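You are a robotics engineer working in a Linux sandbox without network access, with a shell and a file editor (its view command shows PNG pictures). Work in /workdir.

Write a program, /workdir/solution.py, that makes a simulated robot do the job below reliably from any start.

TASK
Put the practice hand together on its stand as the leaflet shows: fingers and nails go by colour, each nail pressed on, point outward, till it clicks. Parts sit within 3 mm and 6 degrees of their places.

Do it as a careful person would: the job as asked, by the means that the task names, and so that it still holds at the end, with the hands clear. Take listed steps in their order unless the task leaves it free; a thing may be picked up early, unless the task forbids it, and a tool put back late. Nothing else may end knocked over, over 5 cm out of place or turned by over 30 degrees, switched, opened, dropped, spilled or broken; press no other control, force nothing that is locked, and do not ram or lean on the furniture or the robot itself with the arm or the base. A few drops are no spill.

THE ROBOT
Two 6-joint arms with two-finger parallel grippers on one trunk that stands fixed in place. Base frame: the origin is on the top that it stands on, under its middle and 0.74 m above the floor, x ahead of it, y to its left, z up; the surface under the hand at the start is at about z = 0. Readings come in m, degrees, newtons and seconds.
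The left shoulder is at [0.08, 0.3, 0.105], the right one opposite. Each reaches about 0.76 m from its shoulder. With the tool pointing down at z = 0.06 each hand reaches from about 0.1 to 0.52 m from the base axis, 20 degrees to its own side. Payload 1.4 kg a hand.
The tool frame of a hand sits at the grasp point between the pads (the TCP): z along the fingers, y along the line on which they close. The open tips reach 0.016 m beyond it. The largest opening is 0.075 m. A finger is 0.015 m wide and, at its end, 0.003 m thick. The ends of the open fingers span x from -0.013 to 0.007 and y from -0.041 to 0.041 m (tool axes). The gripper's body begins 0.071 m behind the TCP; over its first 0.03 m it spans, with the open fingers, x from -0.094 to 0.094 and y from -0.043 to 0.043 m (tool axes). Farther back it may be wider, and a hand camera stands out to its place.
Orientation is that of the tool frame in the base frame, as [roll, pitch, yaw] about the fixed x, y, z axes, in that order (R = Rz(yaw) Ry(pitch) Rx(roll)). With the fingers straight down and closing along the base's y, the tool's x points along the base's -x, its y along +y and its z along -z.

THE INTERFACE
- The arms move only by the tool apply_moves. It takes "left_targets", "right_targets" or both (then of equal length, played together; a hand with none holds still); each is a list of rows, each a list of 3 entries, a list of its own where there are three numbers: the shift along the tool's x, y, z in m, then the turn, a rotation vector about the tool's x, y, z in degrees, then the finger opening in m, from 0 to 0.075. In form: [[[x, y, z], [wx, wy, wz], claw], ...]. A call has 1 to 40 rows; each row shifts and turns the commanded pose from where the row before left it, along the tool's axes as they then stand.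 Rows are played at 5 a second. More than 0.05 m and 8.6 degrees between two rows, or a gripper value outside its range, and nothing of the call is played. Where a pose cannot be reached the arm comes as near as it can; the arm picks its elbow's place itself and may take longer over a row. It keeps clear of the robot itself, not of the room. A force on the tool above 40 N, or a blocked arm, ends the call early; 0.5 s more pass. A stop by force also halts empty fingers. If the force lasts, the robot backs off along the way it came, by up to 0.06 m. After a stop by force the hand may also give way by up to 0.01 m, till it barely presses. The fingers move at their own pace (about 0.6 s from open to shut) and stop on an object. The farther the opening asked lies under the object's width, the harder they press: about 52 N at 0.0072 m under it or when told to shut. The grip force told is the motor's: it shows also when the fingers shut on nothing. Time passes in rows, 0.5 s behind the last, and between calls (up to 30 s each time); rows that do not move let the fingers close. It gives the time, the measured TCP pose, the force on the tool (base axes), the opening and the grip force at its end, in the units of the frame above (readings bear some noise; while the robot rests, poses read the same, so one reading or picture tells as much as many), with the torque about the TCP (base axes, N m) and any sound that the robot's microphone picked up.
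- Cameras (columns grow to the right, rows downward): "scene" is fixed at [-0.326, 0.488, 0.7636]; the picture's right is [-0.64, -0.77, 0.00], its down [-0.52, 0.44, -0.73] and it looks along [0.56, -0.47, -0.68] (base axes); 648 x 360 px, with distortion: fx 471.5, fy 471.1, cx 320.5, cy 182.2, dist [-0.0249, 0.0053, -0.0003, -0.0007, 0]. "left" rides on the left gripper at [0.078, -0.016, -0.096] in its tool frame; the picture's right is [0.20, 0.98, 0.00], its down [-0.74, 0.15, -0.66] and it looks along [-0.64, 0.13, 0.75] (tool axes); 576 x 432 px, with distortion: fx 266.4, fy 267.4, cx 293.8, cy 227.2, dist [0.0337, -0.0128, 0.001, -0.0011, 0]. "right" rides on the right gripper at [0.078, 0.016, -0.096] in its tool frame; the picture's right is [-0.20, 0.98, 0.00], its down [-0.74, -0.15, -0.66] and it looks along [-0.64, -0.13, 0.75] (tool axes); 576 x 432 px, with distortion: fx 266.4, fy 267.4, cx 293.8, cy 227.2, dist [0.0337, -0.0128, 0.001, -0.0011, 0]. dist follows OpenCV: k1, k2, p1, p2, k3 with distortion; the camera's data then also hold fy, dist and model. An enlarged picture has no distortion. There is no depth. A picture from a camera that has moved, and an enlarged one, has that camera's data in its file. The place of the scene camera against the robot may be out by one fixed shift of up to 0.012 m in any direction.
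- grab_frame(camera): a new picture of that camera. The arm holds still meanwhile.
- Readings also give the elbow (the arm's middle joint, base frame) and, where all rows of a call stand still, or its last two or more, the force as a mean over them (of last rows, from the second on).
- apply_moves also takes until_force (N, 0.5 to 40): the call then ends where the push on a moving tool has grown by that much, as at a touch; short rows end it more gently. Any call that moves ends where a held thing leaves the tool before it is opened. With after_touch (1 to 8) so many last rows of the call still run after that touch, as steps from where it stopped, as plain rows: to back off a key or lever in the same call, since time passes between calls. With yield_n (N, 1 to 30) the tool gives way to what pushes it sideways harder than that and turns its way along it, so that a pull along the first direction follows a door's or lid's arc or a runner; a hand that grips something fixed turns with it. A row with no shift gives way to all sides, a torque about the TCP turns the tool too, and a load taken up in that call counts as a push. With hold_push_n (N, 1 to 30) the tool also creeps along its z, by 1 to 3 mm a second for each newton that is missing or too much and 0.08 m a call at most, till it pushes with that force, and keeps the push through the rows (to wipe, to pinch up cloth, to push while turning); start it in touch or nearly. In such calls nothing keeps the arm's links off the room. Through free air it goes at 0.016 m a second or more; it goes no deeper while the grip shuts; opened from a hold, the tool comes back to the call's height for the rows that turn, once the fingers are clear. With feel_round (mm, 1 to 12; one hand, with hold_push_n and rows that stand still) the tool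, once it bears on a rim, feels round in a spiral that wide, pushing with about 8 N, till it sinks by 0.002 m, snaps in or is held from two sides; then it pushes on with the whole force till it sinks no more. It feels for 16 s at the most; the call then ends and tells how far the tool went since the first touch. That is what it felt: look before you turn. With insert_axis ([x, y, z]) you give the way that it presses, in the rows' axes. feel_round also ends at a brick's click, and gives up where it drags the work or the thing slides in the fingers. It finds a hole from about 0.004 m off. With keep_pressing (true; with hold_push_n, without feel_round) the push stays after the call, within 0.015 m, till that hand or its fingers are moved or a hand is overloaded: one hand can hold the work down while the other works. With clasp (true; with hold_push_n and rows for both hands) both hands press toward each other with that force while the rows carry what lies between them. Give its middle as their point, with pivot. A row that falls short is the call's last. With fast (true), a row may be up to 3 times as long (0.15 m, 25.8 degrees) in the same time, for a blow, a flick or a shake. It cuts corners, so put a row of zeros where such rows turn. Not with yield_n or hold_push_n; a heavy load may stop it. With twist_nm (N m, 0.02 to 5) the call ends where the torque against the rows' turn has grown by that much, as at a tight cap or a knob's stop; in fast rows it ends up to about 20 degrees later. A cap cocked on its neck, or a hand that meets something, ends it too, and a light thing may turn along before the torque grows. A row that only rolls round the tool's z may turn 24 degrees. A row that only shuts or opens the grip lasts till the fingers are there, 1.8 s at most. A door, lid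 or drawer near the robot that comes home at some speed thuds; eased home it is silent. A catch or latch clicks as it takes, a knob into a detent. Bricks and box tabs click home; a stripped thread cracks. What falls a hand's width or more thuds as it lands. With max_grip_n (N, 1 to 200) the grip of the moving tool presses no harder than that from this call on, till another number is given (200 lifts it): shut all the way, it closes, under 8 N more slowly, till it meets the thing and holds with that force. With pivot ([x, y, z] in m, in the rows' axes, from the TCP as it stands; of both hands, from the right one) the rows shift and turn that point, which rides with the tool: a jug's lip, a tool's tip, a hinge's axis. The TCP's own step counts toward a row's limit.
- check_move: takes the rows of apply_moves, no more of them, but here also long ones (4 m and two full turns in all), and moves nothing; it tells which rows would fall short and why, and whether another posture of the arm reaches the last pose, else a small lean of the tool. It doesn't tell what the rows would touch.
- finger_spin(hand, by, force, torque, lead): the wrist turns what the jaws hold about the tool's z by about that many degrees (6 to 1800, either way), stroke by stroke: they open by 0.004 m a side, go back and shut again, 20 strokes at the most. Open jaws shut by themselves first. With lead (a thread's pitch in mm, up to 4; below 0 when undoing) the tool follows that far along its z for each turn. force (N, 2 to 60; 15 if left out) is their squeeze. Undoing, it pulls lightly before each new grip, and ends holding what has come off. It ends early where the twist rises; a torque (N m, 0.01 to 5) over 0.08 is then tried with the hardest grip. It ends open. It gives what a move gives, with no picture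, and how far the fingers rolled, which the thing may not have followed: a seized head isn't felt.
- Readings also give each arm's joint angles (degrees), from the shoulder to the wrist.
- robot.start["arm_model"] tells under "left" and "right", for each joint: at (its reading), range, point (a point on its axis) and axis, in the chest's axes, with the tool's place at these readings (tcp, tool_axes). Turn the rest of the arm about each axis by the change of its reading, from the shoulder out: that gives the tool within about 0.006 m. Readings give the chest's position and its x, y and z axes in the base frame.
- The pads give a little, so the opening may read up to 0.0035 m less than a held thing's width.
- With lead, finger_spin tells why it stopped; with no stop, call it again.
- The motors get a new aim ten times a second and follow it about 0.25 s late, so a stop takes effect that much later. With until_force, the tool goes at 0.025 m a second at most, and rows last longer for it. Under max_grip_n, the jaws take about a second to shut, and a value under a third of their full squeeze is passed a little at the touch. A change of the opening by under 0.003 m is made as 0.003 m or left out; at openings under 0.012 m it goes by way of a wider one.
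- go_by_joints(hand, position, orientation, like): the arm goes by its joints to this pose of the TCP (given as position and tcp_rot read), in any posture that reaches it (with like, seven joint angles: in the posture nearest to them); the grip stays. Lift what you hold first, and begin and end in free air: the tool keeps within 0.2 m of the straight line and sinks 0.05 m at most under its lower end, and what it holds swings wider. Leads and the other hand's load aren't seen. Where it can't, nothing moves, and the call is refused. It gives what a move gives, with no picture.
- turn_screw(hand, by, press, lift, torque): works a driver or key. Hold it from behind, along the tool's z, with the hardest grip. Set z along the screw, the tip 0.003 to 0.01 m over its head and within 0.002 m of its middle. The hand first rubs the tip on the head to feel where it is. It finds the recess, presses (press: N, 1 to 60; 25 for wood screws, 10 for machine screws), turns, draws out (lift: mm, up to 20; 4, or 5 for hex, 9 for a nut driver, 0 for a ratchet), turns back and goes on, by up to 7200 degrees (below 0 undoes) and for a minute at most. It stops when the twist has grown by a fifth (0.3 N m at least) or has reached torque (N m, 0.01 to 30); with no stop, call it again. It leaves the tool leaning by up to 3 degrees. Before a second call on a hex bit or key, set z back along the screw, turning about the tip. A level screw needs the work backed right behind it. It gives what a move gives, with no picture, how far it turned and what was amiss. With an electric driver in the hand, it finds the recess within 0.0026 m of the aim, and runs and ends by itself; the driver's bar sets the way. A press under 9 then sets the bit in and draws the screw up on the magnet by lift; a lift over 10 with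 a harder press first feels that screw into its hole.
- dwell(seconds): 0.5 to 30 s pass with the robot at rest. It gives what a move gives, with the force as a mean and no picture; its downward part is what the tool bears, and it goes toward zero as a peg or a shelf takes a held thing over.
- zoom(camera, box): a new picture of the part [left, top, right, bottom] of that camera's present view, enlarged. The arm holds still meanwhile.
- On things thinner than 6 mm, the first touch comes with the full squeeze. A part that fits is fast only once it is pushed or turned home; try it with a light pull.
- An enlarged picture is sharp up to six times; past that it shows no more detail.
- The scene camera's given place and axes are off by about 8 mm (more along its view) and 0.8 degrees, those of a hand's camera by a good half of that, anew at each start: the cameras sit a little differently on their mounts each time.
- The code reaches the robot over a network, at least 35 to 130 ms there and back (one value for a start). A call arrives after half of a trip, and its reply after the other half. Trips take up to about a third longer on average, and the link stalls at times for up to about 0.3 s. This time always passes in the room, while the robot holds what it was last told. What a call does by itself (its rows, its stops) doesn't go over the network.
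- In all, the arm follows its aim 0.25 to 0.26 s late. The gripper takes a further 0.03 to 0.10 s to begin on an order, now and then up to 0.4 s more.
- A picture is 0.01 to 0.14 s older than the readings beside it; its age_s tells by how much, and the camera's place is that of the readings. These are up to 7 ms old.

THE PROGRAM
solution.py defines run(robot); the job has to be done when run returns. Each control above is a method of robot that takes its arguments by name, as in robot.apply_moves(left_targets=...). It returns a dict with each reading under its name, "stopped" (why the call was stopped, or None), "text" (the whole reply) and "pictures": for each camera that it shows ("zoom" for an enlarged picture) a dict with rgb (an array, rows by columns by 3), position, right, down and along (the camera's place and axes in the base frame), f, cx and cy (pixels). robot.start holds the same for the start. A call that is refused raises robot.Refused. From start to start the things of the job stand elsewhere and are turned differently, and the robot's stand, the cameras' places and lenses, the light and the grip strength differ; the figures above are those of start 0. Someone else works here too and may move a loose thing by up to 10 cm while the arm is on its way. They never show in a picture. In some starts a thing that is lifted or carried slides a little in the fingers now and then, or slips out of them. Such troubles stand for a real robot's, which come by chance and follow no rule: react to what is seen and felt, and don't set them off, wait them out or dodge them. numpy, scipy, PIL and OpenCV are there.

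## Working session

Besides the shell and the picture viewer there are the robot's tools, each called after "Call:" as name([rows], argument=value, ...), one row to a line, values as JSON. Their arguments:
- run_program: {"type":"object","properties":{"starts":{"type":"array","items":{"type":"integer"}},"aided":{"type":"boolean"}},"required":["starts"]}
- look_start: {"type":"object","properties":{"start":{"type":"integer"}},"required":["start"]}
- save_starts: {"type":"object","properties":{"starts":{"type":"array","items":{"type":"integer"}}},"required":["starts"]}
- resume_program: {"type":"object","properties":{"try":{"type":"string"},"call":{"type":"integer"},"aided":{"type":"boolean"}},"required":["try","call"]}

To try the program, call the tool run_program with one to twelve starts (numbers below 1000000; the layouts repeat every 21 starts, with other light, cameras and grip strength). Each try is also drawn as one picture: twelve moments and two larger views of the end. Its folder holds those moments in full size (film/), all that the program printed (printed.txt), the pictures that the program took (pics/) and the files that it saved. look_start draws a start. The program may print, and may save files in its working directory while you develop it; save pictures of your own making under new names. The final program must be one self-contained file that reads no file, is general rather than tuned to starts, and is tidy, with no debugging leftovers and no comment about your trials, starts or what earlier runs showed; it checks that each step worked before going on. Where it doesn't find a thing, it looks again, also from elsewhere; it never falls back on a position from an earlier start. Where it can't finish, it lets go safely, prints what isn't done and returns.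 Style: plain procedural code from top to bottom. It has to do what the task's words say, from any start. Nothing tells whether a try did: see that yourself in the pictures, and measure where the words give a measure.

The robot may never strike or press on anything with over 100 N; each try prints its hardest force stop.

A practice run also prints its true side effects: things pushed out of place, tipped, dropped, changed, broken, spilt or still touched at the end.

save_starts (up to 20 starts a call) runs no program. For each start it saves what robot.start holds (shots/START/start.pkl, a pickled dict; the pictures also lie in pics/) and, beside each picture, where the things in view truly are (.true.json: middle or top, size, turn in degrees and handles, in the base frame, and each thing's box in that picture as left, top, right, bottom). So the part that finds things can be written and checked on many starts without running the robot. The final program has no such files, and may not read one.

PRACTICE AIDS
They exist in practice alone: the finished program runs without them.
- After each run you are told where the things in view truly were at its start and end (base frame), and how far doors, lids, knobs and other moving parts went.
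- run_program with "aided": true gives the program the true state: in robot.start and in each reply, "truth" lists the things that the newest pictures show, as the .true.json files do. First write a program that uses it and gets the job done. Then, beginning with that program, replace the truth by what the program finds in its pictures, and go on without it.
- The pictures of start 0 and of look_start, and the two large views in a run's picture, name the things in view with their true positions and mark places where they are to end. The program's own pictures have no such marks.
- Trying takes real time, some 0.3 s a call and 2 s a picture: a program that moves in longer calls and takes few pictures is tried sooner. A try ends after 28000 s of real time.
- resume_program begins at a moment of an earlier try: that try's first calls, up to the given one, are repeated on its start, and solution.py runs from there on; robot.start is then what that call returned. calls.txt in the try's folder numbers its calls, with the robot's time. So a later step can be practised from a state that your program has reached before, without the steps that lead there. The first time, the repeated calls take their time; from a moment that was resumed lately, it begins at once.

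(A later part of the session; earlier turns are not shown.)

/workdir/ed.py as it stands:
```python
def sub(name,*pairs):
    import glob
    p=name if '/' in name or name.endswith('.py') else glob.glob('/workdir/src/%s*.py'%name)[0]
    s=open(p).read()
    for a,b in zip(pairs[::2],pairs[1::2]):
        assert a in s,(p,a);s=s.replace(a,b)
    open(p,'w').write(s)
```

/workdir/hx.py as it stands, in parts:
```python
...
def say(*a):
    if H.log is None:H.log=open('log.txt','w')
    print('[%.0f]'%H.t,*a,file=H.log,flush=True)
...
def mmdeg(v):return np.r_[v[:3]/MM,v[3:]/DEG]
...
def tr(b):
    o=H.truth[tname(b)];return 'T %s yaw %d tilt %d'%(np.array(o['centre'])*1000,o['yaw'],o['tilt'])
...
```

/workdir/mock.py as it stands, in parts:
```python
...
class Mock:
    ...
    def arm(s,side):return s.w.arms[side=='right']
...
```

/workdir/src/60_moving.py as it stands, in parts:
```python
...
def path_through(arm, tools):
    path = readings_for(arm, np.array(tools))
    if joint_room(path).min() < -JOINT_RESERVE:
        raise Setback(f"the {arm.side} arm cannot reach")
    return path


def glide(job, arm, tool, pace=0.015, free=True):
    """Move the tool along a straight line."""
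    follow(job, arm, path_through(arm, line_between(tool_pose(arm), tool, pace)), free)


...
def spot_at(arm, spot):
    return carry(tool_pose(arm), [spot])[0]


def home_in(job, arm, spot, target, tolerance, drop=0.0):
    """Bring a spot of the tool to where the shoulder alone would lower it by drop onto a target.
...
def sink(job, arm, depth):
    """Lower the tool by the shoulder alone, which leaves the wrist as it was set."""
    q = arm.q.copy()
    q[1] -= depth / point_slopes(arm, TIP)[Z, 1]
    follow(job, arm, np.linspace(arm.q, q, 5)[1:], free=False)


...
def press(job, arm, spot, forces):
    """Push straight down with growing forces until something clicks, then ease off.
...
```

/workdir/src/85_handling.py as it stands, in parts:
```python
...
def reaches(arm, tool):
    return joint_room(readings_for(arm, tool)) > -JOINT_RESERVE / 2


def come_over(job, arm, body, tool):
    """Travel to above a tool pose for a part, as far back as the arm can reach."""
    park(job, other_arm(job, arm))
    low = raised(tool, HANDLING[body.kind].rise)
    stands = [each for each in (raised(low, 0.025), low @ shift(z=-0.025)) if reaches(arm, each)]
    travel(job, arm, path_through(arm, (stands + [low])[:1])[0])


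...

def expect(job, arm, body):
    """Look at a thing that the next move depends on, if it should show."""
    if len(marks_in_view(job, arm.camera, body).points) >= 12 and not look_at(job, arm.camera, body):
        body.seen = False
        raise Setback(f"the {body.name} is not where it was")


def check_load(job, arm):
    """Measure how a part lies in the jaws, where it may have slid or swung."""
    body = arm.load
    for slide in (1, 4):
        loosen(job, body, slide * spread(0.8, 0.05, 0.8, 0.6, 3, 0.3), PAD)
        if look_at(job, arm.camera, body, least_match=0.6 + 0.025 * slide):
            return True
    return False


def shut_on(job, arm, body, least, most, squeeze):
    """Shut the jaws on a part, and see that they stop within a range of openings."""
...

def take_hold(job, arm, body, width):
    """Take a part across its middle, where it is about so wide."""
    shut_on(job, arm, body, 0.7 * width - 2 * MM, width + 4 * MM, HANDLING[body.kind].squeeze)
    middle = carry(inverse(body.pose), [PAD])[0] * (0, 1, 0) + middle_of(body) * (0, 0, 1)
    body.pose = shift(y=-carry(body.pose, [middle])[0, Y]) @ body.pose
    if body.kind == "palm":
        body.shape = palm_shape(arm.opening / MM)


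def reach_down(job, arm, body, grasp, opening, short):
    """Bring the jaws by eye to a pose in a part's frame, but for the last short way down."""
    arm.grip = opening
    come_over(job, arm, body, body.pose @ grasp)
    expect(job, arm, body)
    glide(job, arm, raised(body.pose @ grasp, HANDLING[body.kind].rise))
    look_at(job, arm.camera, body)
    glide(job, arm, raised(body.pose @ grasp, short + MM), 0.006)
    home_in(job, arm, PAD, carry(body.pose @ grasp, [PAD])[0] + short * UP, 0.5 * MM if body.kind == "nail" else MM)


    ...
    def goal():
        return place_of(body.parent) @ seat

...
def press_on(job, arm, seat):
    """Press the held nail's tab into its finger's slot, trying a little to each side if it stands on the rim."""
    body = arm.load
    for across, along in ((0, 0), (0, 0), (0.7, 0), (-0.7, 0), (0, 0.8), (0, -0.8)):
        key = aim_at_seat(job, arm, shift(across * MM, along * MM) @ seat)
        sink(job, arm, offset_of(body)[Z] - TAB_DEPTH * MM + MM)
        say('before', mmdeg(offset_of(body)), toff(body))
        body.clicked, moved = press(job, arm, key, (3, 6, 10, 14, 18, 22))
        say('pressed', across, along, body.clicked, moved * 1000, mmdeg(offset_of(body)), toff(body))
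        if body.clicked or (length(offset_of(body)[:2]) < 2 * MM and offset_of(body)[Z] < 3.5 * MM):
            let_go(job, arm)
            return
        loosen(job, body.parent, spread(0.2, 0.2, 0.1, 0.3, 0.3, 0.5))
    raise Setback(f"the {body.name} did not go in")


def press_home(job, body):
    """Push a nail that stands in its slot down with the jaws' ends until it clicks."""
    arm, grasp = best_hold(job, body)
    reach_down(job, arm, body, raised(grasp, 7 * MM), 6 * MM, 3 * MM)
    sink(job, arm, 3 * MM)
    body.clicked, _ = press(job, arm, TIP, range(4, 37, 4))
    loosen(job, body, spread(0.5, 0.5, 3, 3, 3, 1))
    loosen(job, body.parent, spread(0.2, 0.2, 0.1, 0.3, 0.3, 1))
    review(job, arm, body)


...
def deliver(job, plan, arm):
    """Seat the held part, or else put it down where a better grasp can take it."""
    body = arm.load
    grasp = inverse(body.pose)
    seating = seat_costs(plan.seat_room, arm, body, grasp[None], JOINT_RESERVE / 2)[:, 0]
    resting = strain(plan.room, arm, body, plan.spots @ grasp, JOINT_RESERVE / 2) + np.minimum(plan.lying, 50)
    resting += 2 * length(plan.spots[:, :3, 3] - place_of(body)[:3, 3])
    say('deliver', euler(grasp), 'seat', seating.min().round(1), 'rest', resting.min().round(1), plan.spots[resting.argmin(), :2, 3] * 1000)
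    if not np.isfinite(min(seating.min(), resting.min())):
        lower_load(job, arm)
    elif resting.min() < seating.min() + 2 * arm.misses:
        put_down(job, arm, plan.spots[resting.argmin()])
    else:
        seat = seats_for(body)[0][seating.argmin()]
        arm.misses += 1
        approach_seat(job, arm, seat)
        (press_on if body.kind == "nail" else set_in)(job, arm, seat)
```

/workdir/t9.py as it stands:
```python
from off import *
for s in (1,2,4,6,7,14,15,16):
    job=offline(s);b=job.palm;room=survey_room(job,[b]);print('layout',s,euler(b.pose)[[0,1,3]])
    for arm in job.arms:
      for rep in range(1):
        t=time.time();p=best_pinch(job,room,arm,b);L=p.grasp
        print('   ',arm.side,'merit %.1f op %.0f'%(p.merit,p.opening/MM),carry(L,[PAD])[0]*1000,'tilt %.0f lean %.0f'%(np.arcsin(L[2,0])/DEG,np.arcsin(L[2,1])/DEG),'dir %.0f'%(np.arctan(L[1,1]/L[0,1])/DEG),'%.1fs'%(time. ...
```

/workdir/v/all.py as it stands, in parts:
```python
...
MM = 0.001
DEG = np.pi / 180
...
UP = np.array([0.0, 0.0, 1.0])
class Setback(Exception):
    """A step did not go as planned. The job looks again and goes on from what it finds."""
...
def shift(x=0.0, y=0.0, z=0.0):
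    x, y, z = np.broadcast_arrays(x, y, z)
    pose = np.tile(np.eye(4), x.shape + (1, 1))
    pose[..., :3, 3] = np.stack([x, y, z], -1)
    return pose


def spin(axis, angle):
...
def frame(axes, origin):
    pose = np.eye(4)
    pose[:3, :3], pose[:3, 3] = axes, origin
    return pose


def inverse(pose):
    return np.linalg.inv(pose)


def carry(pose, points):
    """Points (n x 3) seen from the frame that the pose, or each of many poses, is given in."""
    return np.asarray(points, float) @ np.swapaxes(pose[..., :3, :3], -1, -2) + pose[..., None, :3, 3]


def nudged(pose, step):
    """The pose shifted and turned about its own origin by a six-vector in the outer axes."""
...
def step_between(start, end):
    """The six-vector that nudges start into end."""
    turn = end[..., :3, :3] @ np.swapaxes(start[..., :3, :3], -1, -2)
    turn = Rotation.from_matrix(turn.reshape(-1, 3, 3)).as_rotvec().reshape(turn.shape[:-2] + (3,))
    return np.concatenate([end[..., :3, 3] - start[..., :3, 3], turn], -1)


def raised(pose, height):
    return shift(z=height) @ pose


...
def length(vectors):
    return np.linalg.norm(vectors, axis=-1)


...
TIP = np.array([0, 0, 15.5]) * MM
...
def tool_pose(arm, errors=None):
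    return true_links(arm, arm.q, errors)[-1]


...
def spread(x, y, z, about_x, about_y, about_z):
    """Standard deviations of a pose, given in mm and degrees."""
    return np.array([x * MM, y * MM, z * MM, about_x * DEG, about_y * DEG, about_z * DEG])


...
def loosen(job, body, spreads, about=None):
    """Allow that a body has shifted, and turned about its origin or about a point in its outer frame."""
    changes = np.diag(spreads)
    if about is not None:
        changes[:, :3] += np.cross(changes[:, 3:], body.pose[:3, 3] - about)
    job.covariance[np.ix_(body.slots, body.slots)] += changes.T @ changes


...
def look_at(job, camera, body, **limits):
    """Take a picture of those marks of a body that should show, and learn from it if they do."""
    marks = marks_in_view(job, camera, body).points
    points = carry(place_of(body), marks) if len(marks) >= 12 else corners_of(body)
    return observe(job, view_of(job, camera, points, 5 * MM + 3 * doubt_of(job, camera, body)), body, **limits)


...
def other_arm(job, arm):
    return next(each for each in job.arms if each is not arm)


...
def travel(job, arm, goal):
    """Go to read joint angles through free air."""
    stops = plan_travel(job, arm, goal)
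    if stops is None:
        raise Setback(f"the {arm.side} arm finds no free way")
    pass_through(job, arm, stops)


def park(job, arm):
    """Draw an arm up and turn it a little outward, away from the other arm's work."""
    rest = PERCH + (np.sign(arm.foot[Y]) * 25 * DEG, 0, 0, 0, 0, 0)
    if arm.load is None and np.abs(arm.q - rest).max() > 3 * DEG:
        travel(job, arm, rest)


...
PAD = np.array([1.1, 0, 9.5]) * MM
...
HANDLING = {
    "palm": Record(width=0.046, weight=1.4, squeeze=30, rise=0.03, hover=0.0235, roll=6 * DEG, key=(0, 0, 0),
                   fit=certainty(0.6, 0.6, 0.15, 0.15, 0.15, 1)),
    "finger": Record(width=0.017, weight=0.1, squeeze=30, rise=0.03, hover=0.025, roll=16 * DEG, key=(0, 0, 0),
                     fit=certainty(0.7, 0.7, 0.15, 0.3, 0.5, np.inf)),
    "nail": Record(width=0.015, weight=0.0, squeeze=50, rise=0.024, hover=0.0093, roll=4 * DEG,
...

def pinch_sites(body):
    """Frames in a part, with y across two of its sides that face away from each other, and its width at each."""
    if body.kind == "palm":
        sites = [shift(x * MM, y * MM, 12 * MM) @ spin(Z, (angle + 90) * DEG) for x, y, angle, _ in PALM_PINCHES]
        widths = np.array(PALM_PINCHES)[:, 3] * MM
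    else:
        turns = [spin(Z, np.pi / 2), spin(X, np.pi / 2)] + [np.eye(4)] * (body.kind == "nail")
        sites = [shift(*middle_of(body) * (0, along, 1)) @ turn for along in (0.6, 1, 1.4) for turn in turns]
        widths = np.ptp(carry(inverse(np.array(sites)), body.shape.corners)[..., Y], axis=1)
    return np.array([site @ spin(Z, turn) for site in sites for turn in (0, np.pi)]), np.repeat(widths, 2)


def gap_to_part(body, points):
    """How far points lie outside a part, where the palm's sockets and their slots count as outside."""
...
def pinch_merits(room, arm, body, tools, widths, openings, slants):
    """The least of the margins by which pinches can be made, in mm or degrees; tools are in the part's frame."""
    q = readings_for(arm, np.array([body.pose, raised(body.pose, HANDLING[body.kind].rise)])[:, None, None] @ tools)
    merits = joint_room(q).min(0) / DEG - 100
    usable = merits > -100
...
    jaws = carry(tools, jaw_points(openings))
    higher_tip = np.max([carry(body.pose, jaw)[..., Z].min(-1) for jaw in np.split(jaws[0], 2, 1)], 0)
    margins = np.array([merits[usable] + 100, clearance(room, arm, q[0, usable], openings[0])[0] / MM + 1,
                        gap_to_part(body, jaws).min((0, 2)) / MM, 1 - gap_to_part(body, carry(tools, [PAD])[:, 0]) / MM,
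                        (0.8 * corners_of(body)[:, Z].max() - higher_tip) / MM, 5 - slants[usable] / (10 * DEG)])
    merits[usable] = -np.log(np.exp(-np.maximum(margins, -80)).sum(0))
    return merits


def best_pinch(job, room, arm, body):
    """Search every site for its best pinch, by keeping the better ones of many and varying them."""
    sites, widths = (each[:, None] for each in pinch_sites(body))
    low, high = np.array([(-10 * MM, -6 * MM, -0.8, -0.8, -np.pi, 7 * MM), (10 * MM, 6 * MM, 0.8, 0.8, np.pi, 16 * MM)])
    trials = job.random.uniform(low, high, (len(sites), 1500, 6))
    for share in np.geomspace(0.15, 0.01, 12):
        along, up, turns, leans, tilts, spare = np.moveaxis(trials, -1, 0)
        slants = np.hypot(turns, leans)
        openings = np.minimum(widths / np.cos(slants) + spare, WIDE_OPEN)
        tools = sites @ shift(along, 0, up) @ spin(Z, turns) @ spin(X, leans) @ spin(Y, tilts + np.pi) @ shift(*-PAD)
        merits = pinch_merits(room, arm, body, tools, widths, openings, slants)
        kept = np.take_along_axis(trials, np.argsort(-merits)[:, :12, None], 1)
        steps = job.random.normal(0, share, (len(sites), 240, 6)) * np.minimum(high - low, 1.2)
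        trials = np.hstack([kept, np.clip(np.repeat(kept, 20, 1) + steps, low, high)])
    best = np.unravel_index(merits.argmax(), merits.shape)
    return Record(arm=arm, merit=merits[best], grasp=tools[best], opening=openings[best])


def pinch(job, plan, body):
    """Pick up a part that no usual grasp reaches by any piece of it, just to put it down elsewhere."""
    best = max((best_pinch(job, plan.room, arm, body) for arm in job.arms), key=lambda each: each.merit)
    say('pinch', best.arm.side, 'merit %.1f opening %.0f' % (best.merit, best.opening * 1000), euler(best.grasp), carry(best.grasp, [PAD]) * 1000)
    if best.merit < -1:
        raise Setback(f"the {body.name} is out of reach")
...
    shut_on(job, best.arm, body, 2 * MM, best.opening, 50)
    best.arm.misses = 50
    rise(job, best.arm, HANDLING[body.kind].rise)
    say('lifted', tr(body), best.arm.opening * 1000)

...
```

```bash
cd /workdir && cat > e.py <<'E'
from ed import sub
s=open('src/85_handling.py').read()
a=s.index('def come_over');b=s.index('def expect')
s=s[:a]+'''def above(arm, tool, height):
    """A pose straight above a tool pose, or one drawn back from there where the arm cannot reach that."""
    ways = [raised(tool @ shift(z=-share * height), (1 - 0.7 * share) * height) for share in (0, 0.35, 0.7, 1)]
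    return next((way for way in ways if reaches(arm, way)), tool)


def come_over(job, arm, body, tool):
    """Travel to above a tool pose for a part."""
    park(job, other_arm(job, arm))
    low = above(arm, tool, HANDLING[body.kind].rise)
    travel(job, arm, path_through(arm, [above(arm, low, 0.025)])[0])


def rise(job, arm, height):
    glide(job, arm, above(arm, tool_pose(arm), height), 0.008)


'''+s[b:]
open('src/85_handling.py','w').write(s)
sub('85','''    glide(job, arm, raised(body.pose @ grasp, HANDLING[body.kind].rise))
    look_at(job, arm.camera, body)
    glide(job, arm, raised(body.pose @ grasp, short + MM), 0.006)
    home_in(job, arm, PAD, carry(body.pose @ grasp, [PAD])[0] + short * UP, 0.5 * MM if body.kind == "nail" else MM)
''','''    glide(job, arm, above(arm, body.pose @ grasp, HANDLING[body.kind].rise))
    look_at(job, arm.camera, body)
    glide(job, arm, raised(body.pose @ grasp, short + MM), 0.006)
    home_in(job, arm, PAD, carry(body.pose @ grasp, [PAD])[0], 0.5 * MM if short or body.kind == "nail" else MM, short)
    if short:
        sink(job, arm, short)
''','"""Bring the jaws by eye to a pose in a part\'s frame, but for the last short way down."""','"""Bring the jaws by eye to a pose in a part\'s frame. Over a short last stretch they may touch it."""',
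'''    sink(job, arm, 3 * MM)
    body.clicked''','''    body.clicked''',
'''def take_hold(job, arm, body, width):''','''def square_up(body, site):
    """Take in that the pads have turned and shifted a part until a site of it lies evenly between them."""
    across = (body.pose @ site)[:3, Y]
    turn = np.cross(across, (0, np.sign(across[Y]), 0))
    body.pose = nudged(shift(*PAD), np.r_[0, 0, 0, turn]) @ shift(*-PAD) @ body.pose
    body.pose = shift(y=-(body.pose @ site)[Y, 3]) @ body.pose


def take_hold(job, arm, body, width):''','''    body.pose = shift(y=-carry(body.pose, [middle])[0, Y]) @ body.pose
    if body.kind == "palm":
''','''    body.pose = shift(y=-carry(body.pose, [middle])[0, Y]) @ body.pose
    if body.kind == "palm":
        square_up(body, shift(*middle) @ spin(Z, np.pi / 2))
''','np.minimum(plan.lying, 50)','np.minimum(plan.lying, 50 * length(plan.spots[:, :3, 3]))',
'''    """Measure how a part lies in the jaws, where it may have slid or swung."""
    body = arm.load
    for slide in (1, 4):
        loosen(job, body, slide * spread(0.8, 0.05, 0.8, 0.6, 3, 0.3), PAD)
        if look_at(job, arm.camera, body, least_match=0.6 + 0.025 * slide):
            return True
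    return False
''','''    """Measure how a part lies in the jaws, where it may have slid or swung. If that fails, it is to be put down."""
    body = arm.load
    for slide in (1, 4):
        loosen(job, body, slide * spread(0.8, 0.05, 0.8, 0.6, 3, 0.3), PAD)
        if look_at(job, arm.camera, body, least_match=0.6 + 0.025 * slide):
            return True
    arm.misses += 50
    return False
''','''    check_load(job, arm)
    look_at(job, arm.camera, body.parent)
    glide(job, arm, raised(goal() @ inverse(body.pose), handling.hover''','''    if not check_load(job, arm):
        raise Setback(f"the {body.name} has shifted in the jaws")
    look_at(job, arm.camera, body.parent)
    glide(job, arm, raised(goal() @ inverse(body.pose), handling.hover''')
sub('86','raised(body.pose, HANDLING[body.kind].rise)])','raised(body.pose, PINCH_DROP)])',
'def pinch_sites(','PINCH_DROP = 0.013\n\n\ndef pinch_sites(',
'''    tools, openings = tools[usable], np.linspace(openings, widths / np.cos(slants) + 7 * MM, 2)[:, usable]
''','''    tools, widths, openings, slants = tools[usable], (widths + 0 * slants)[usable], openings[usable], slants[usable]
    bites = carry(tools, PAD + np.multiply.outer(widths / 2 - 2.5 * MM, [(0, -1, 0), (0, 1, 0)]))
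    openings = np.array([openings, widths / np.cos(slants) + 7 * MM])
''','1 - gap_to_part(body, carry(tools, [PAD])[:, 0]) / MM','0.5 - gap_to_part(body, bites).max(-1) / MM',
'5 - slants[usable] / (10 * DEG)','np.where(widths < 0.01, 5.5, 3.5) - slants / (10 * DEG)',
'grasp=tools[best], opening','site=sites[best[0], 0], grasp=tools[best], opening',
'''    reach_down(job, best.arm, body, best.grasp, best.opening, 0)
    shut_on(job, best.arm, body, 2 * MM, best.opening, 50)
    best.arm.misses = 50
    rise(job, best.arm, HANDLING[body.kind].rise)
''','''    arm = best.arm
    reach_down(job, arm, body, best.grasp, best.opening, PINCH_DROP)
    press(job, arm, TIP, (0.5,))
    say('down', mmdeg(step_between(body.pose @ best.grasp, tool_pose(arm))), tr(body))
    if spot_at(arm, PAD)[Z] - carry(body.pose @ best.grasp, [PAD])[0, Z] > 4 * MM:
        raise Setback(f"the jaws stand on the {body.name}")
    shut_on(job, arm, body, 2 * MM, best.opening, 50)
    square_up(body, best.site)
    arm.misses = 50
    rise(job, arm, HANDLING[body.kind].rise)
    check_load(job, arm)
''')
E
python3 e.py; python3 build.py; python3 t9.py | grep -v "merit -[0-9][0-9]"; timeout 250 python3 mock.py 4 | tail -15
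```

```text
layout 1 [719.5  83.1  -6. ]
    left merit 1.0 op 12 [-54.7   3.2  16.2] tilt -48 lean -2 dir 51 2.7s
    right merit -1.2 op 15 [-55.2   3.6   9.4] tilt 13 lean -46 dir 67 0.8s
layout 2 [ 746.5 -125.7   49. ]
    left merit -9.1 op 38 [ 3.  73.7  7.4] tilt 19 lean -46 dir -41 0.8s
    right merit 0.9 op 13 [-54.6   3.1  16.2] tilt -48 lean -3 dir 54 2.4s
layout 4 [ 749.9   94.5 -128. ]
    left merit 2.1 op 54 [ -0.  -71.3  14.5] tilt -48 lean -0 dir -0 1.3s
layout 6 [738.9   5.2  46. ]
    left merit 0.3 op 13 [-41.1  56.1  17.4] tilt -41 lean 22 dir 3 2.0s
    right merit -0.2 op 14 [-41.3  57.   12.9] tilt 16 lean -37 dir 4 1.6s
layout 7 [ 714.  -35. -162.]
    left merit -3.5 op 60 [ -0.  -71.2  13.1] tilt -42 lean 22 dir 16 1.0s
    right merit -0.2 op 12 [41.  47.  14.1] tilt -23 lean -33 dir -21 1.9s
layout 14 [ 747.2   82.4 -125. ]
    left merit 2.1 op 52 [ -0.  -71.3  14.4] tilt -47 lean -0 dir 0 1.3s
layout 15 [747.3  47.3 115. ]
    left merit -0.6 op 16 [41.4 48.4 12.5] tilt -22 lean -40 dir -5 1.7s
    right merit -1.5 op 17 [-41.6  58.2  14.7] tilt 21 lean 39 dir 54 1.5s
layout 16 [754.7 -79.3 -65. ]
    right merit 0.9 op 53 [ -0.  -70.6  16.6] tilt -46 lean 1 dir -3 1.1s
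4 calls 112 robot s 124 cpu 6 +----------
```

Call:
run_program(starts=[27,28,36,37,22], aided=true)

```text
start 27: the program ran to its end; ended at 286 s after 207 calls; force stops 0; side effects: none; picture: runs/040_start27/film.png
truly, at the start (base frame, m): hand stand middle [0.498, -0.061, 0.015], turned 1.0 degrees; practice palm middle [0.736, -0.002, 0.011], turned 46.0 degrees; red ball thumb middle [0.15, -0.21, 0.008], turned 40.0 degrees; yellow ball finger middle [0.384, 0.168, 0.008], turned 20.0 degrees; green ball finger middle [0.164, 0.081, 0.008], turned -179.0 degrees; blue ball finger middle [0.36, 0.056, 0.008], turned 3.0 degrees; purple ball finger middle [0.276, 0.128, 0.008], turned 83.0 degrees; red almond nail middle [0.291, -0.043, 0.02], turned 0.0 degrees; yellow almond nail middle [0.086, 0.0, 0.006], turned 163.0 degrees; green almond nail middle [0.316, -0.125, 0.006], turned -169.0 degrees; blue almond nail middle [0.245, -0.043, 0.02], turned 0.0 degrees; purple almond nail middle [0.277, 0.057, 0.006], turned 119.0 degrees; leaflet middle [0.455, -0.334, 0.133], turned -173.0 degrees; tip holder middle [0.245, -0.047, 0.01], turned 0.0 degrees
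truly, at the end (base frame, m): hand stand middle [0.498, -0.061, 0.015], turned 1.0 degrees; practice palm middle [0.499, -0.104, 0.023], turned 0.0 degrees; red ball thumb middle [0.15, -0.21, 0.008], turned 40.0 degrees; yellow ball finger middle [0.384, 0.168, 0.008], turned 20.0 degrees; green ball finger middle [0.164, 0.081, 0.008], turned -179.0 degrees; blue ball finger middle [0.36, 0.056, 0.008], turned 3.0 degrees; purple ball finger middle [0.276, 0.128, 0.008], turned 83.0 degrees; red almond nail middle [0.291, -0.043, 0.02], turned 0.0 degrees; yellow almond nail middle [0.086, 0.0, 0.006], turned 163.0 degrees; green almond nail middle [0.316, -0.125, 0.006], turned -169.0 degrees; blue almond nail middle [0.245, -0.043, 0.02], turned 0.0 degrees; purple almond nail middle [0.277, 0.057, 0.006], turned 119.0 degrees; leaflet middle [0.455, -0.334, 0.133], turned -173.0 degrees; tip holder middle [0.245, -0.047, 0.01], turned 0.0 degrees

start 28: the program ran to its end; ended at 386 s after 238 calls; force stops 0; side effects: none; picture: runs/040_start28/film.png
truly, at the start (base frame, m): hand stand middle [0.48, -0.054, 0.015], turned -1.0 degrees; practice palm middle [0.72, -0.03, 0.011], turned -162.0 degrees; red ball thumb middle [0.04, 0.078, 0.008], turned 95.0 degrees; yellow ball finger middle [0.289, 0.07, 0.008], turned 0.0 degrees; green ball finger middle [0.142, 0.179, 0.008], turned -53.0 degrees; blue ball finger middle [0.369, 0.141, 0.008], turned 115.0 degrees; purple ball finger middle [0.21, 0.059, 0.008], turned 169.0 degrees; red almond nail middle [0.293, 0.142, 0.006], turned -117.0 degrees; yellow almond nail middle [0.156, 0.01, 0.006], turned 57.0 degrees; green almond nail middle [0.339, 0.041, 0.006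], turned -22.0 degrees; blue almond nail middle [0.238, -0.005, 0.006], turned 26.0 degrees; purple almond nail middle [0.174, -0.036, 0.005], turned -72.0 degrees; leaflet middle [0.59, -0.332, 0.133], turned 172.0 degrees; tip holder middle [0.217, -0.074, 0.01], turned -7.0 degrees
truly, at the end (base frame, m): hand stand middle [0.48, -0.054, 0.015], turned -1.0 degrees; practice palm middle [0.72, -0.029, 0.011], turned -162.0 degrees; red ball thumb middle [0.04, 0.078, 0.008], turned 95.0 degrees; yellow ball finger middle [0.289, 0.07, 0.008], turned 0.0 degrees; green ball finger middle [0.142, 0.179, 0.008], turned -53.0 degrees; blue ball finger middle [0.369, 0.141, 0.008], turned 115.0 degrees; purple ball finger middle [0.21, 0.059, 0.008], turned 169.0 degrees; red almond nail middle [0.293, 0.142, 0.006], turned -117.0 degrees; yellow almond nail middle [0.156, 0.01, 0.006], turned 57.0 degrees; green almond nail middle [0.339, 0.041, 0.006], turned -22.0 degrees; blue almond nail middle [0.238, -0.005, 0.006], turned 26.0 degrees; purple almond nail middle [0.174, -0.036, 0.005], turned -72.0 degrees; leaflet middle [0.59, -0.332, 0.133], turned 172.0 degrees

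start 36: the program ran to its end; ended at 310 s after 227 calls; force stops 0; side effects: none; picture: runs/040_start36/film.png
truly, at the start (base frame, m): hand stand middle [0.488, -0.037, 0.015], turned 5.0 degrees; practice palm middle [0.753, 0.042, 0.011], turned 115.0 degrees; red ball thumb middle [0.231, -0.161, 0.008], turned -89.0 degrees; yellow ball finger middle [0.317, 0.17, 0.008], turned 21.0 degrees; green ball finger middle [0.202, 0.166, 0.008], turned 75.0 degrees; blue ball finger middle [0.375, 0.158, 0.008], turned -13.0 degrees; purple ball finger middle [0.197, 0.032, 0.008], turned 32.0 degrees; red almond nail middle [0.321, -0.154, 0.006], turned 138.0 degrees; yellow almond nail middle [0.257, 0.083, 0.006], turned -43.0 degrees; green almond nail middle [0.33, -0.009, 0.006], turned -147.0 degrees; blue almond nail middle [0.247, -0.113, 0.006], turned -116.0 degrees; purple almond nail middle [0.148, -0.178, 0.006], turned -81.0 degrees; leaflet middle [0.514, -0.322, 0.133], turned -175.0 degrees; tip holder middle [0.245, -0.047, 0.01], turned 0.0 degrees
truly, at the end (base frame, m): hand stand middle [0.488, -0.037, 0.015], turned 5.0 degrees; practice palm middle [0.766, 0.038, 0.011], turned 118.0 degrees; red ball thumb middle [0.231, -0.161, 0.008], turned -89.0 degrees; yellow ball finger middle [0.317, 0.17, 0.008], turned 21.0 degrees; blue ball finger middle [0.375, 0.158, 0.008], turned -13.0 degrees; purple ball finger middle [0.197, 0.032, 0.008], turned 32.0 degrees; red almond nail middle [0.321, -0.154, 0.006], turned 138.0 degrees; green almond nail middle [0.33, -0.009, 0.006], turned -147.0 degrees; blue almond nail middle [0.247, -0.113, 0.006], turned -116.0 degrees; purple almond nail middle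 [0.148, -0.178, 0.006], turned -81.0 degrees; leaflet middle [0.514, -0.322, 0.133], turned -175.0 degrees

start 37: the program ran to its end; ended at 223 s after 148 calls; force stops 0; side effects: none; picture: runs/040_start37/film.png
truly, at the start (base frame, m): hand stand middle [0.492, -0.023, 0.015], turned 1.0 degrees; practice palm middle [0.749, -0.074, 0.011], turned -65.0 degrees; red ball thumb middle [0.113, 0.144, 0.008], turned -121.0 degrees; yellow ball finger middle [0.371, 0.189, 0.008], turned 17.0 degrees; green ball finger middle [0.114, 0.04, 0.008], turned 5.0 degrees; blue ball finger middle [0.338, 0.082, 0.008], turned -1.0 degrees; purple ball finger middle [0.208, 0.083, 0.008], turned 113.0 degrees; red almond nail middle [0.322, -0.136, 0.006], turned -23.0 degrees; yellow almond nail middle [0.2, -0.092, 0.006], turned 28.0 degrees; green almond nail middle [0.424, 0.148, 0.006], turned 11.0 degrees; blue almond nail middle [0.248, -0.123, 0.006], turned -18.0 degrees; purple almond nail middle [0.223, 0.152, 0.006], turned -30.0 degrees; leaflet middle [0.517, -0.346, 0.133], turned -174.0 degrees; tip holder middle [0.245, -0.047, 0.01], turned 0.0 degrees
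truly, at the end (base frame, m): hand stand middle [0.492, -0.023, 0.015], turned 1.0 degrees; practice palm middle [0.494, -0.067, 0.023], turned 1.0 degrees; red ball thumb middle [0.113, 0.144, 0.008], turned -121.0 degrees; yellow ball finger middle [0.371, 0.189, 0.008], turned 17.0 degrees; green ball finger middle [0.114, 0.04, 0.008], turned 5.0 degrees; blue ball finger middle [0.338, 0.082, 0.008], turned -1.0 degrees; purple ball finger middle [0.208, 0.083, 0.008], turned 113.0 degrees; red almond nail middle [0.322, -0.136, 0.006], turned -23.0 degrees; yellow almond nail middle [0.2, -0.092, 0.006], turned 28.0 degrees; green almond nail middle [0.424, 0.148, 0.006], turned 11.0 degrees; blue almond nail middle [0.248, -0.123, 0.006], turned -18.0 degrees; purple almond nail middle [0.223, 0.152, 0.006], turned -30.0 degrees; leaflet middle [0.517, -0.346, 0.133], turned -174.0 degrees; tip holder middle [0.245, -0.047, 0.01], turned 0.0 degrees

start 22: the program ran to its end; ended at 339 s after 261 calls; force stops 0; side effects: none; picture: runs/040_start22/film.png
truly, at the start (base frame, m): hand stand middle [0.508, -0.066, 0.015], turned 9.0 degrees; practice palm middle [0.712, 0.081, 0.011], turned -6.0 degrees; red ball thumb middle [0.04, 0.122, 0.008], turned -101.0 degrees; yellow ball finger middle [0.3, 0.124, 0.008], turned 8.0 degrees; green ball finger middle [0.092, -0.014, 0.008], turned -22.0 degrees; blue ball finger middle [0.352, 0.148, 0.008], turned 15.0 degrees; purple ball finger middle [0.226, 0.085, 0.008], turned 3.0 degrees; red almond nail middle [0.336, 0.011, 0.006], turned -155.0 degrees; yellow almond nail middle [0.176, 0.032, 0.006], turned 51.0 degrees; green almond nail middle [0.377, 0.07,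 0.006], turned 52.0 degrees; blue almond nail middle [0.277, -0.236, 0.006], turned 4.0 degrees; purple almond nail middle [0.203, -0.147, 0.006], turned 79.0 degrees; leaflet middle [0.58, -0.344, 0.133], turned 175.0 degrees; tip holder middle [0.245, -0.047, 0.01], turned 0.0 degrees
truly, at the end (base frame, m): hand stand middle [0.508, -0.066, 0.015], turned 9.0 degrees; practice palm middle [0.516, -0.108, 0.023], turned 9.0 degrees; red ball thumb middle [0.04, 0.122, 0.008], turned -101.0 degrees; yellow ball finger middle [0.3, 0.124, 0.008], turned 8.0 degrees; green ball finger middle [0.149, 0.054, 0.008], turned -19.0 degrees; blue ball finger middle [0.352, 0.148, 0.008], turned 15.0 degrees; purple ball finger middle [0.226, 0.085, 0.008], turned 3.0 degrees; red almond nail middle [0.336, 0.011, 0.006], turned -155.0 degrees; yellow almond nail middle [0.176, 0.032, 0.006], turned 51.0 degrees; green almond nail middle [0.377, 0.07, 0.006], turned 52.0 degrees; blue almond nail middle [0.277, -0.236, 0.006], turned 4.0 degrees; purple almond nail middle [0.203, -0.147, 0.006], turned 79.0 degrees; leaflet middle [0.58, -0.344, 0.133], turned 175.0 degrees; tip holder middle [0.245, -0.047, 0.01], turned 0.0 degrees
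```

```bash
cd /workdir && cat > sl.sh <<'E'
#!/bin/bash
# very short logs: sl.sh run lines width starts...
r=$1;n=$2;w=$3;shift 3
for s in "$@"; do echo == $s; grep -av "] fit\|] snap\|CHECK\|leaflet \[\| force \|renewed\|peek\|] guesses\|] before" runs/${r}_start$s/log.txt | sed 's/seated False clicked False //; s/advance \([a-z ]*\) \[.*\] T/adv \1 T/; s/review \([a-z ]*\) \[[^]]*\]/rev/; s/  */ /g; s/\([0-9]\.[0-9]\)[0-9]*/\1/g' | cut -c1-$w | sed -n "${n}p"; done
E
chmod +x sl.sh; ./sl.sh 040 1,15 120 27 28 36 37 22
```

```text
== 27
[88] adv palm T [736. -2. 11.] yaw 46 tilt 0
[88] pinch left merit -0.1 opening 13 [-44.4 62.8 23.5 -93.8 27.6 136.2] [[-41.3 56.8 16.8]]
[107] down [-1.8 1.6 0.1 0.5 1.3 -0. ] T [736. -2. 11.] yaw 46 tilt 0
[109] shut 5.4 T [736. -3. 17.] yaw 46 tilt 8
[111] lifted T [725. 1. 41.] yaw 45 tilt 14 5.1
[111] deliver [-43.2 65.1 24.3 -78.7 1.3 133.4] seat 2.1 rest 5.0 [457. 233.]
[132] adv palm T [467. 242. 11.] yaw 17 tilt 0
[132] pick left [ -0. -44.6 18.9 -90. 0. 171. ] cost 3.3
[146] shut 43.5 T [467. 242. 11.] yaw 17 tilt 0
[147] deliver [ 1.6 -44.3 19.4 -90.3 -0.6 172.6] seat inf rest 3.3 [463. 259.]
[161] rev TRUE off [ -38.6 362.7 -12. -173. ] tilt 0
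[161] adv palm T [469. 265. 11.] yaw -172 tilt 0
[161] pick left [ 0. -51.4 18.6 90. 0. -171. ] cost 2.2
[176] shut 44.5 T [470. 264. 11.] yaw -173 tilt 0
[178] deliver [ -0. -51.6 20. 90. -0. -170.3] seat inf rest 2.9 [ 215. -133.]
== 28
[85] adv palm T [720. -30. 11.] yaw -162 tilt 0
[85] pinch right merit 0.0 opening 12 [ 46.3 49.1 22.1 -111.3 -28.9 149.8] [[41. 47.1 14.4]]
[105] SETBACK the palm is not where it was
[116] adv palm T [720. -30. 11.] yaw -162 tilt 0
[116] pinch right merit 0.0 opening 12 [ 46.2 49.2 21.9 -112.4 -27.6 148.5] [[41. 47. 14.2]]
[126] SETBACK the palm is not where it was
[138] adv palm T [720. -30. 11.] yaw -162 tilt 0
[138] pinch right merit -0.1 opening 12 [ 46.6 50.1 21.1 69.1 31.2 -154.1] [[40.9 46.8 14.2]]
[157] down [ 2.8 0.7 12.5 0.5 -0.8 0.3] T [720. -30. 11.] yaw -162 tilt 0
[157] SETBACK the jaws stand on the palm
[158] adv palm T [720. -30. 11.] yaw -162 tilt 0
[158] pinch right merit -0.2 opening 12 [ 46.7 50.1 20.2 72.2 33. -156.9] [[40.9 46.9 13.2]]
[171] down [ 1.9 0.6 23. 0. -0.3 -0. ] T [720. -30. 11.] yaw -162 tilt 0
[171] SETBACK the jaws stand on the palm
[173] adv palm T [720. -30. 11.] yaw -162 tilt 0
== 36
[78] adv palm T [753. 42. 11.] yaw 115 tilt 0
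[78] pinch left merit -0.5 opening 12 [ 47. 52.4 20.3 -95.4 -35.8 148.2] [[41.5 48.8 13.3]]
[94] down [ 7.9 -2.8 20.3 0.2 -1.4 0.5] T [753. 42. 11.] yaw 115 tilt 0
[94] SETBACK the jaws stand on the palm
[95] adv palm T [753. 42. 11.] yaw 115 tilt 0
[95] pinch left merit -0.4 opening 13 [ 45.7 53. 24. -94.8 -28.3 142.4] [[41.4 48.4 16.8]]
[115] down [-0.5 0.5 13.4 0.6 0.9 0.1] T [753. 42. 11.] yaw 115 tilt 0
[115] SETBACK the jaws stand on the palm
[116] adv palm T [753. 42. 11.] yaw 115 tilt 0
[116] pinch left merit -0.5 opening 12 [ 47.1 51.9 20.2 -96.4 -37.1 149.5] [[41.5 48.6 13.2]]
[127] SETBACK something is in the way of the left hand
[128] adv palm T [753. 41. 11.] yaw 116 tilt 0
[128] pinch left merit -0.5 opening 12 [ 47.1 52. 19.6 -96.3 -36.4 148.7] [[41.5 48.6 12.6]]
[147] down [ 4.3 -12.1 8.6 -0.6 -2.3 -0.5] T [754. 41. 11.] yaw 116 tilt 0
[147] SETBACK the jaws stand on the palm
== 37
[78] adv palm T [749. -74. 11.] yaw -65 tilt 0
[78] pinch right merit 0.7 opening 56 [ 0.4 -75.1 20.1 100.9 -6.1 132. ] [[ -0. -68.8 12.9]]
[103] down [ 0.3 -0.1 4.6 -0.7 0.6 -0. ] T [749. -74. 11.] yaw -65 tilt 0
[103] SETBACK the jaws stand on the palm
[105] adv palm T [749. -74. 11.] yaw -65 tilt 0
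[105] pinch right merit 0.7 opening 56 [ 0.6 -75.4 22.2 101.2 -4.9 131.2] [[ -0. -69. 15.1]]
[115] down [0.6 0.1 3.4 0.4 0.7 0.3] T [749. -74. 11.] yaw -65 tilt 0
[117] shut 39.4 T [746. -65. 13.] yaw -54 tilt 4
[119] lifted T [738. -67. 29.] yaw -54 tilt 3 39.4
[119] deliver [ 0. -76.7 26.3 90.1 -0. 131.7] seat inf rest 4.3 [483. 219.]
[130] rev TRUE off [-15.5 286.9 -12. -66. ] tilt 0
[130] adv palm T [475. 229. 11.] yaw -65 tilt 0
[130] pick left [ -0. -45.4 18.9 90. 0. 171. ] cost 1.5
[150] shut 44.1 T [476. 230. 11.] yaw -66 tilt 0
[151] deliver [ 1.4 -49.6 19.5 90.9 0.9 171.7] seat inf rest 2.4 [ 185. -175.]
== 22
[75] adv palm T [712. 81. 11.] yaw -6 tilt 0
[75] pinch left merit 1.0 opening 12 [-59.6 7.1 23.3 -38.1 -0.6 131.8] [[-54.6 3.1 16.2]]
[88] SETBACK something is in the way of the left hand
[90] adv palm T [712. 81. 11.] yaw -6 tilt 0
[90] pinch left merit 0.9 opening 12 [-59.2 6.2 19.3 -36.7 1.5 133.1] [[-54.1 2.7 12. ]]
[106] down [ 2.7 -1.4 6. 0.3 0.2 0.2] T [712. 81. 11.] yaw -6 tilt 0
[106] SETBACK the jaws stand on the palm
[107] adv palm T [712. 81. 11.] yaw -6 tilt 0
[107] pinch left merit 0.9 opening 12 [-59.4 6.3 20.9 -37.3 2.4 133.7] [[-54.3 2.9 13.5]]
[124] down [ 3.6 -1.9 5.8 0.3 0. 0.2] T [712. 81. 11.] yaw -6 tilt 0
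[124] SETBACK the jaws stand on the palm
[126] adv palm T [712. 81. 11.] yaw -6 tilt 0
[126] pinch left merit 1.0 opening 12 [-59.6 7.5 23.6 -38.9 -2.2 131.2] [[-54.8 3.2 16.5]]
[145] down [-4.9 0.7 -8.4 1.4 2.5 0.4] T [712. 81. 11.] yaw -6 tilt 0
[147] shut 7.2 T [711. 81. 11.] yaw -4 tilt 0
```

```bash
cd /workdir && ls && wc -l src/*.py && cat build.py && cat ed.py
```

```text
__pycache__
ba1.py
ba2.py
ba3.py
ba4.py
ba5.py
ba6.py
build.py
cal1.py
cal2.py
col1.py
core.py
dev.py
e.py
e1.py
e2.py
ed.py
ex.py
g1.py
g2.py
hx.py
kin.py
lab.py
lg.sh
ls2.py
ls_truth.py
m_fing.py
m_nail.py
m_nail2.py
m_palm.py
m_palm2.py
m_stand.py
mock.py
mont.py
off.py
p1.py
p2.py
p3.py
p4.py
p5.py
pics
pr1.py
r2.py
r_fing.py
refine.py
rp1.py
runs
shots
sl.sh
sol_chain.py
sol_palm.py
solution.py
src
src_033
src_037
src_old1
src_old2
src_old3
start0
sv1.py
t1.py
t10.py
t11.py
t2.py
t3.py
t4.py
t5.py
t6.py
t7.py
t8.py
t9.py
v
  136 src/10_geometry.py
  181 src/20_shapes.py
  100 src/30_arm.py
  125 src/40_filter.py
  264 src/50_seeing.py
  199 src/60_moving.py
  184 src/70_room.py
   57 src/75_finding.py
  134 src/80_planning.py
  267 src/85_handling.py
  132 src/86_helping.py
   53 src/90_job.py
   62 src/95_run.py
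 1894 total
import glob,sys
s=''.join(open(f).read() for f in sorted(glob.glob('/workdir/src/*.py'))).rstrip()+'\n'
open('/workdir/v/all.py','w').write(s)
if len(sys.argv)>1:open(sys.argv[1],'w').write(s)
def sub(name,*pairs):
    import glob
    p=name if '/' in name or name.endswith('.py') else glob.glob('/workdir/src/%s*.py'%name)[0]
    s=open(p).read()
    for a,b in zip(pairs[::2],pairs[1::2]):
        assert a in s,(p,a);s=s.replace(a,b)
    open(p,'w').write(s)
```

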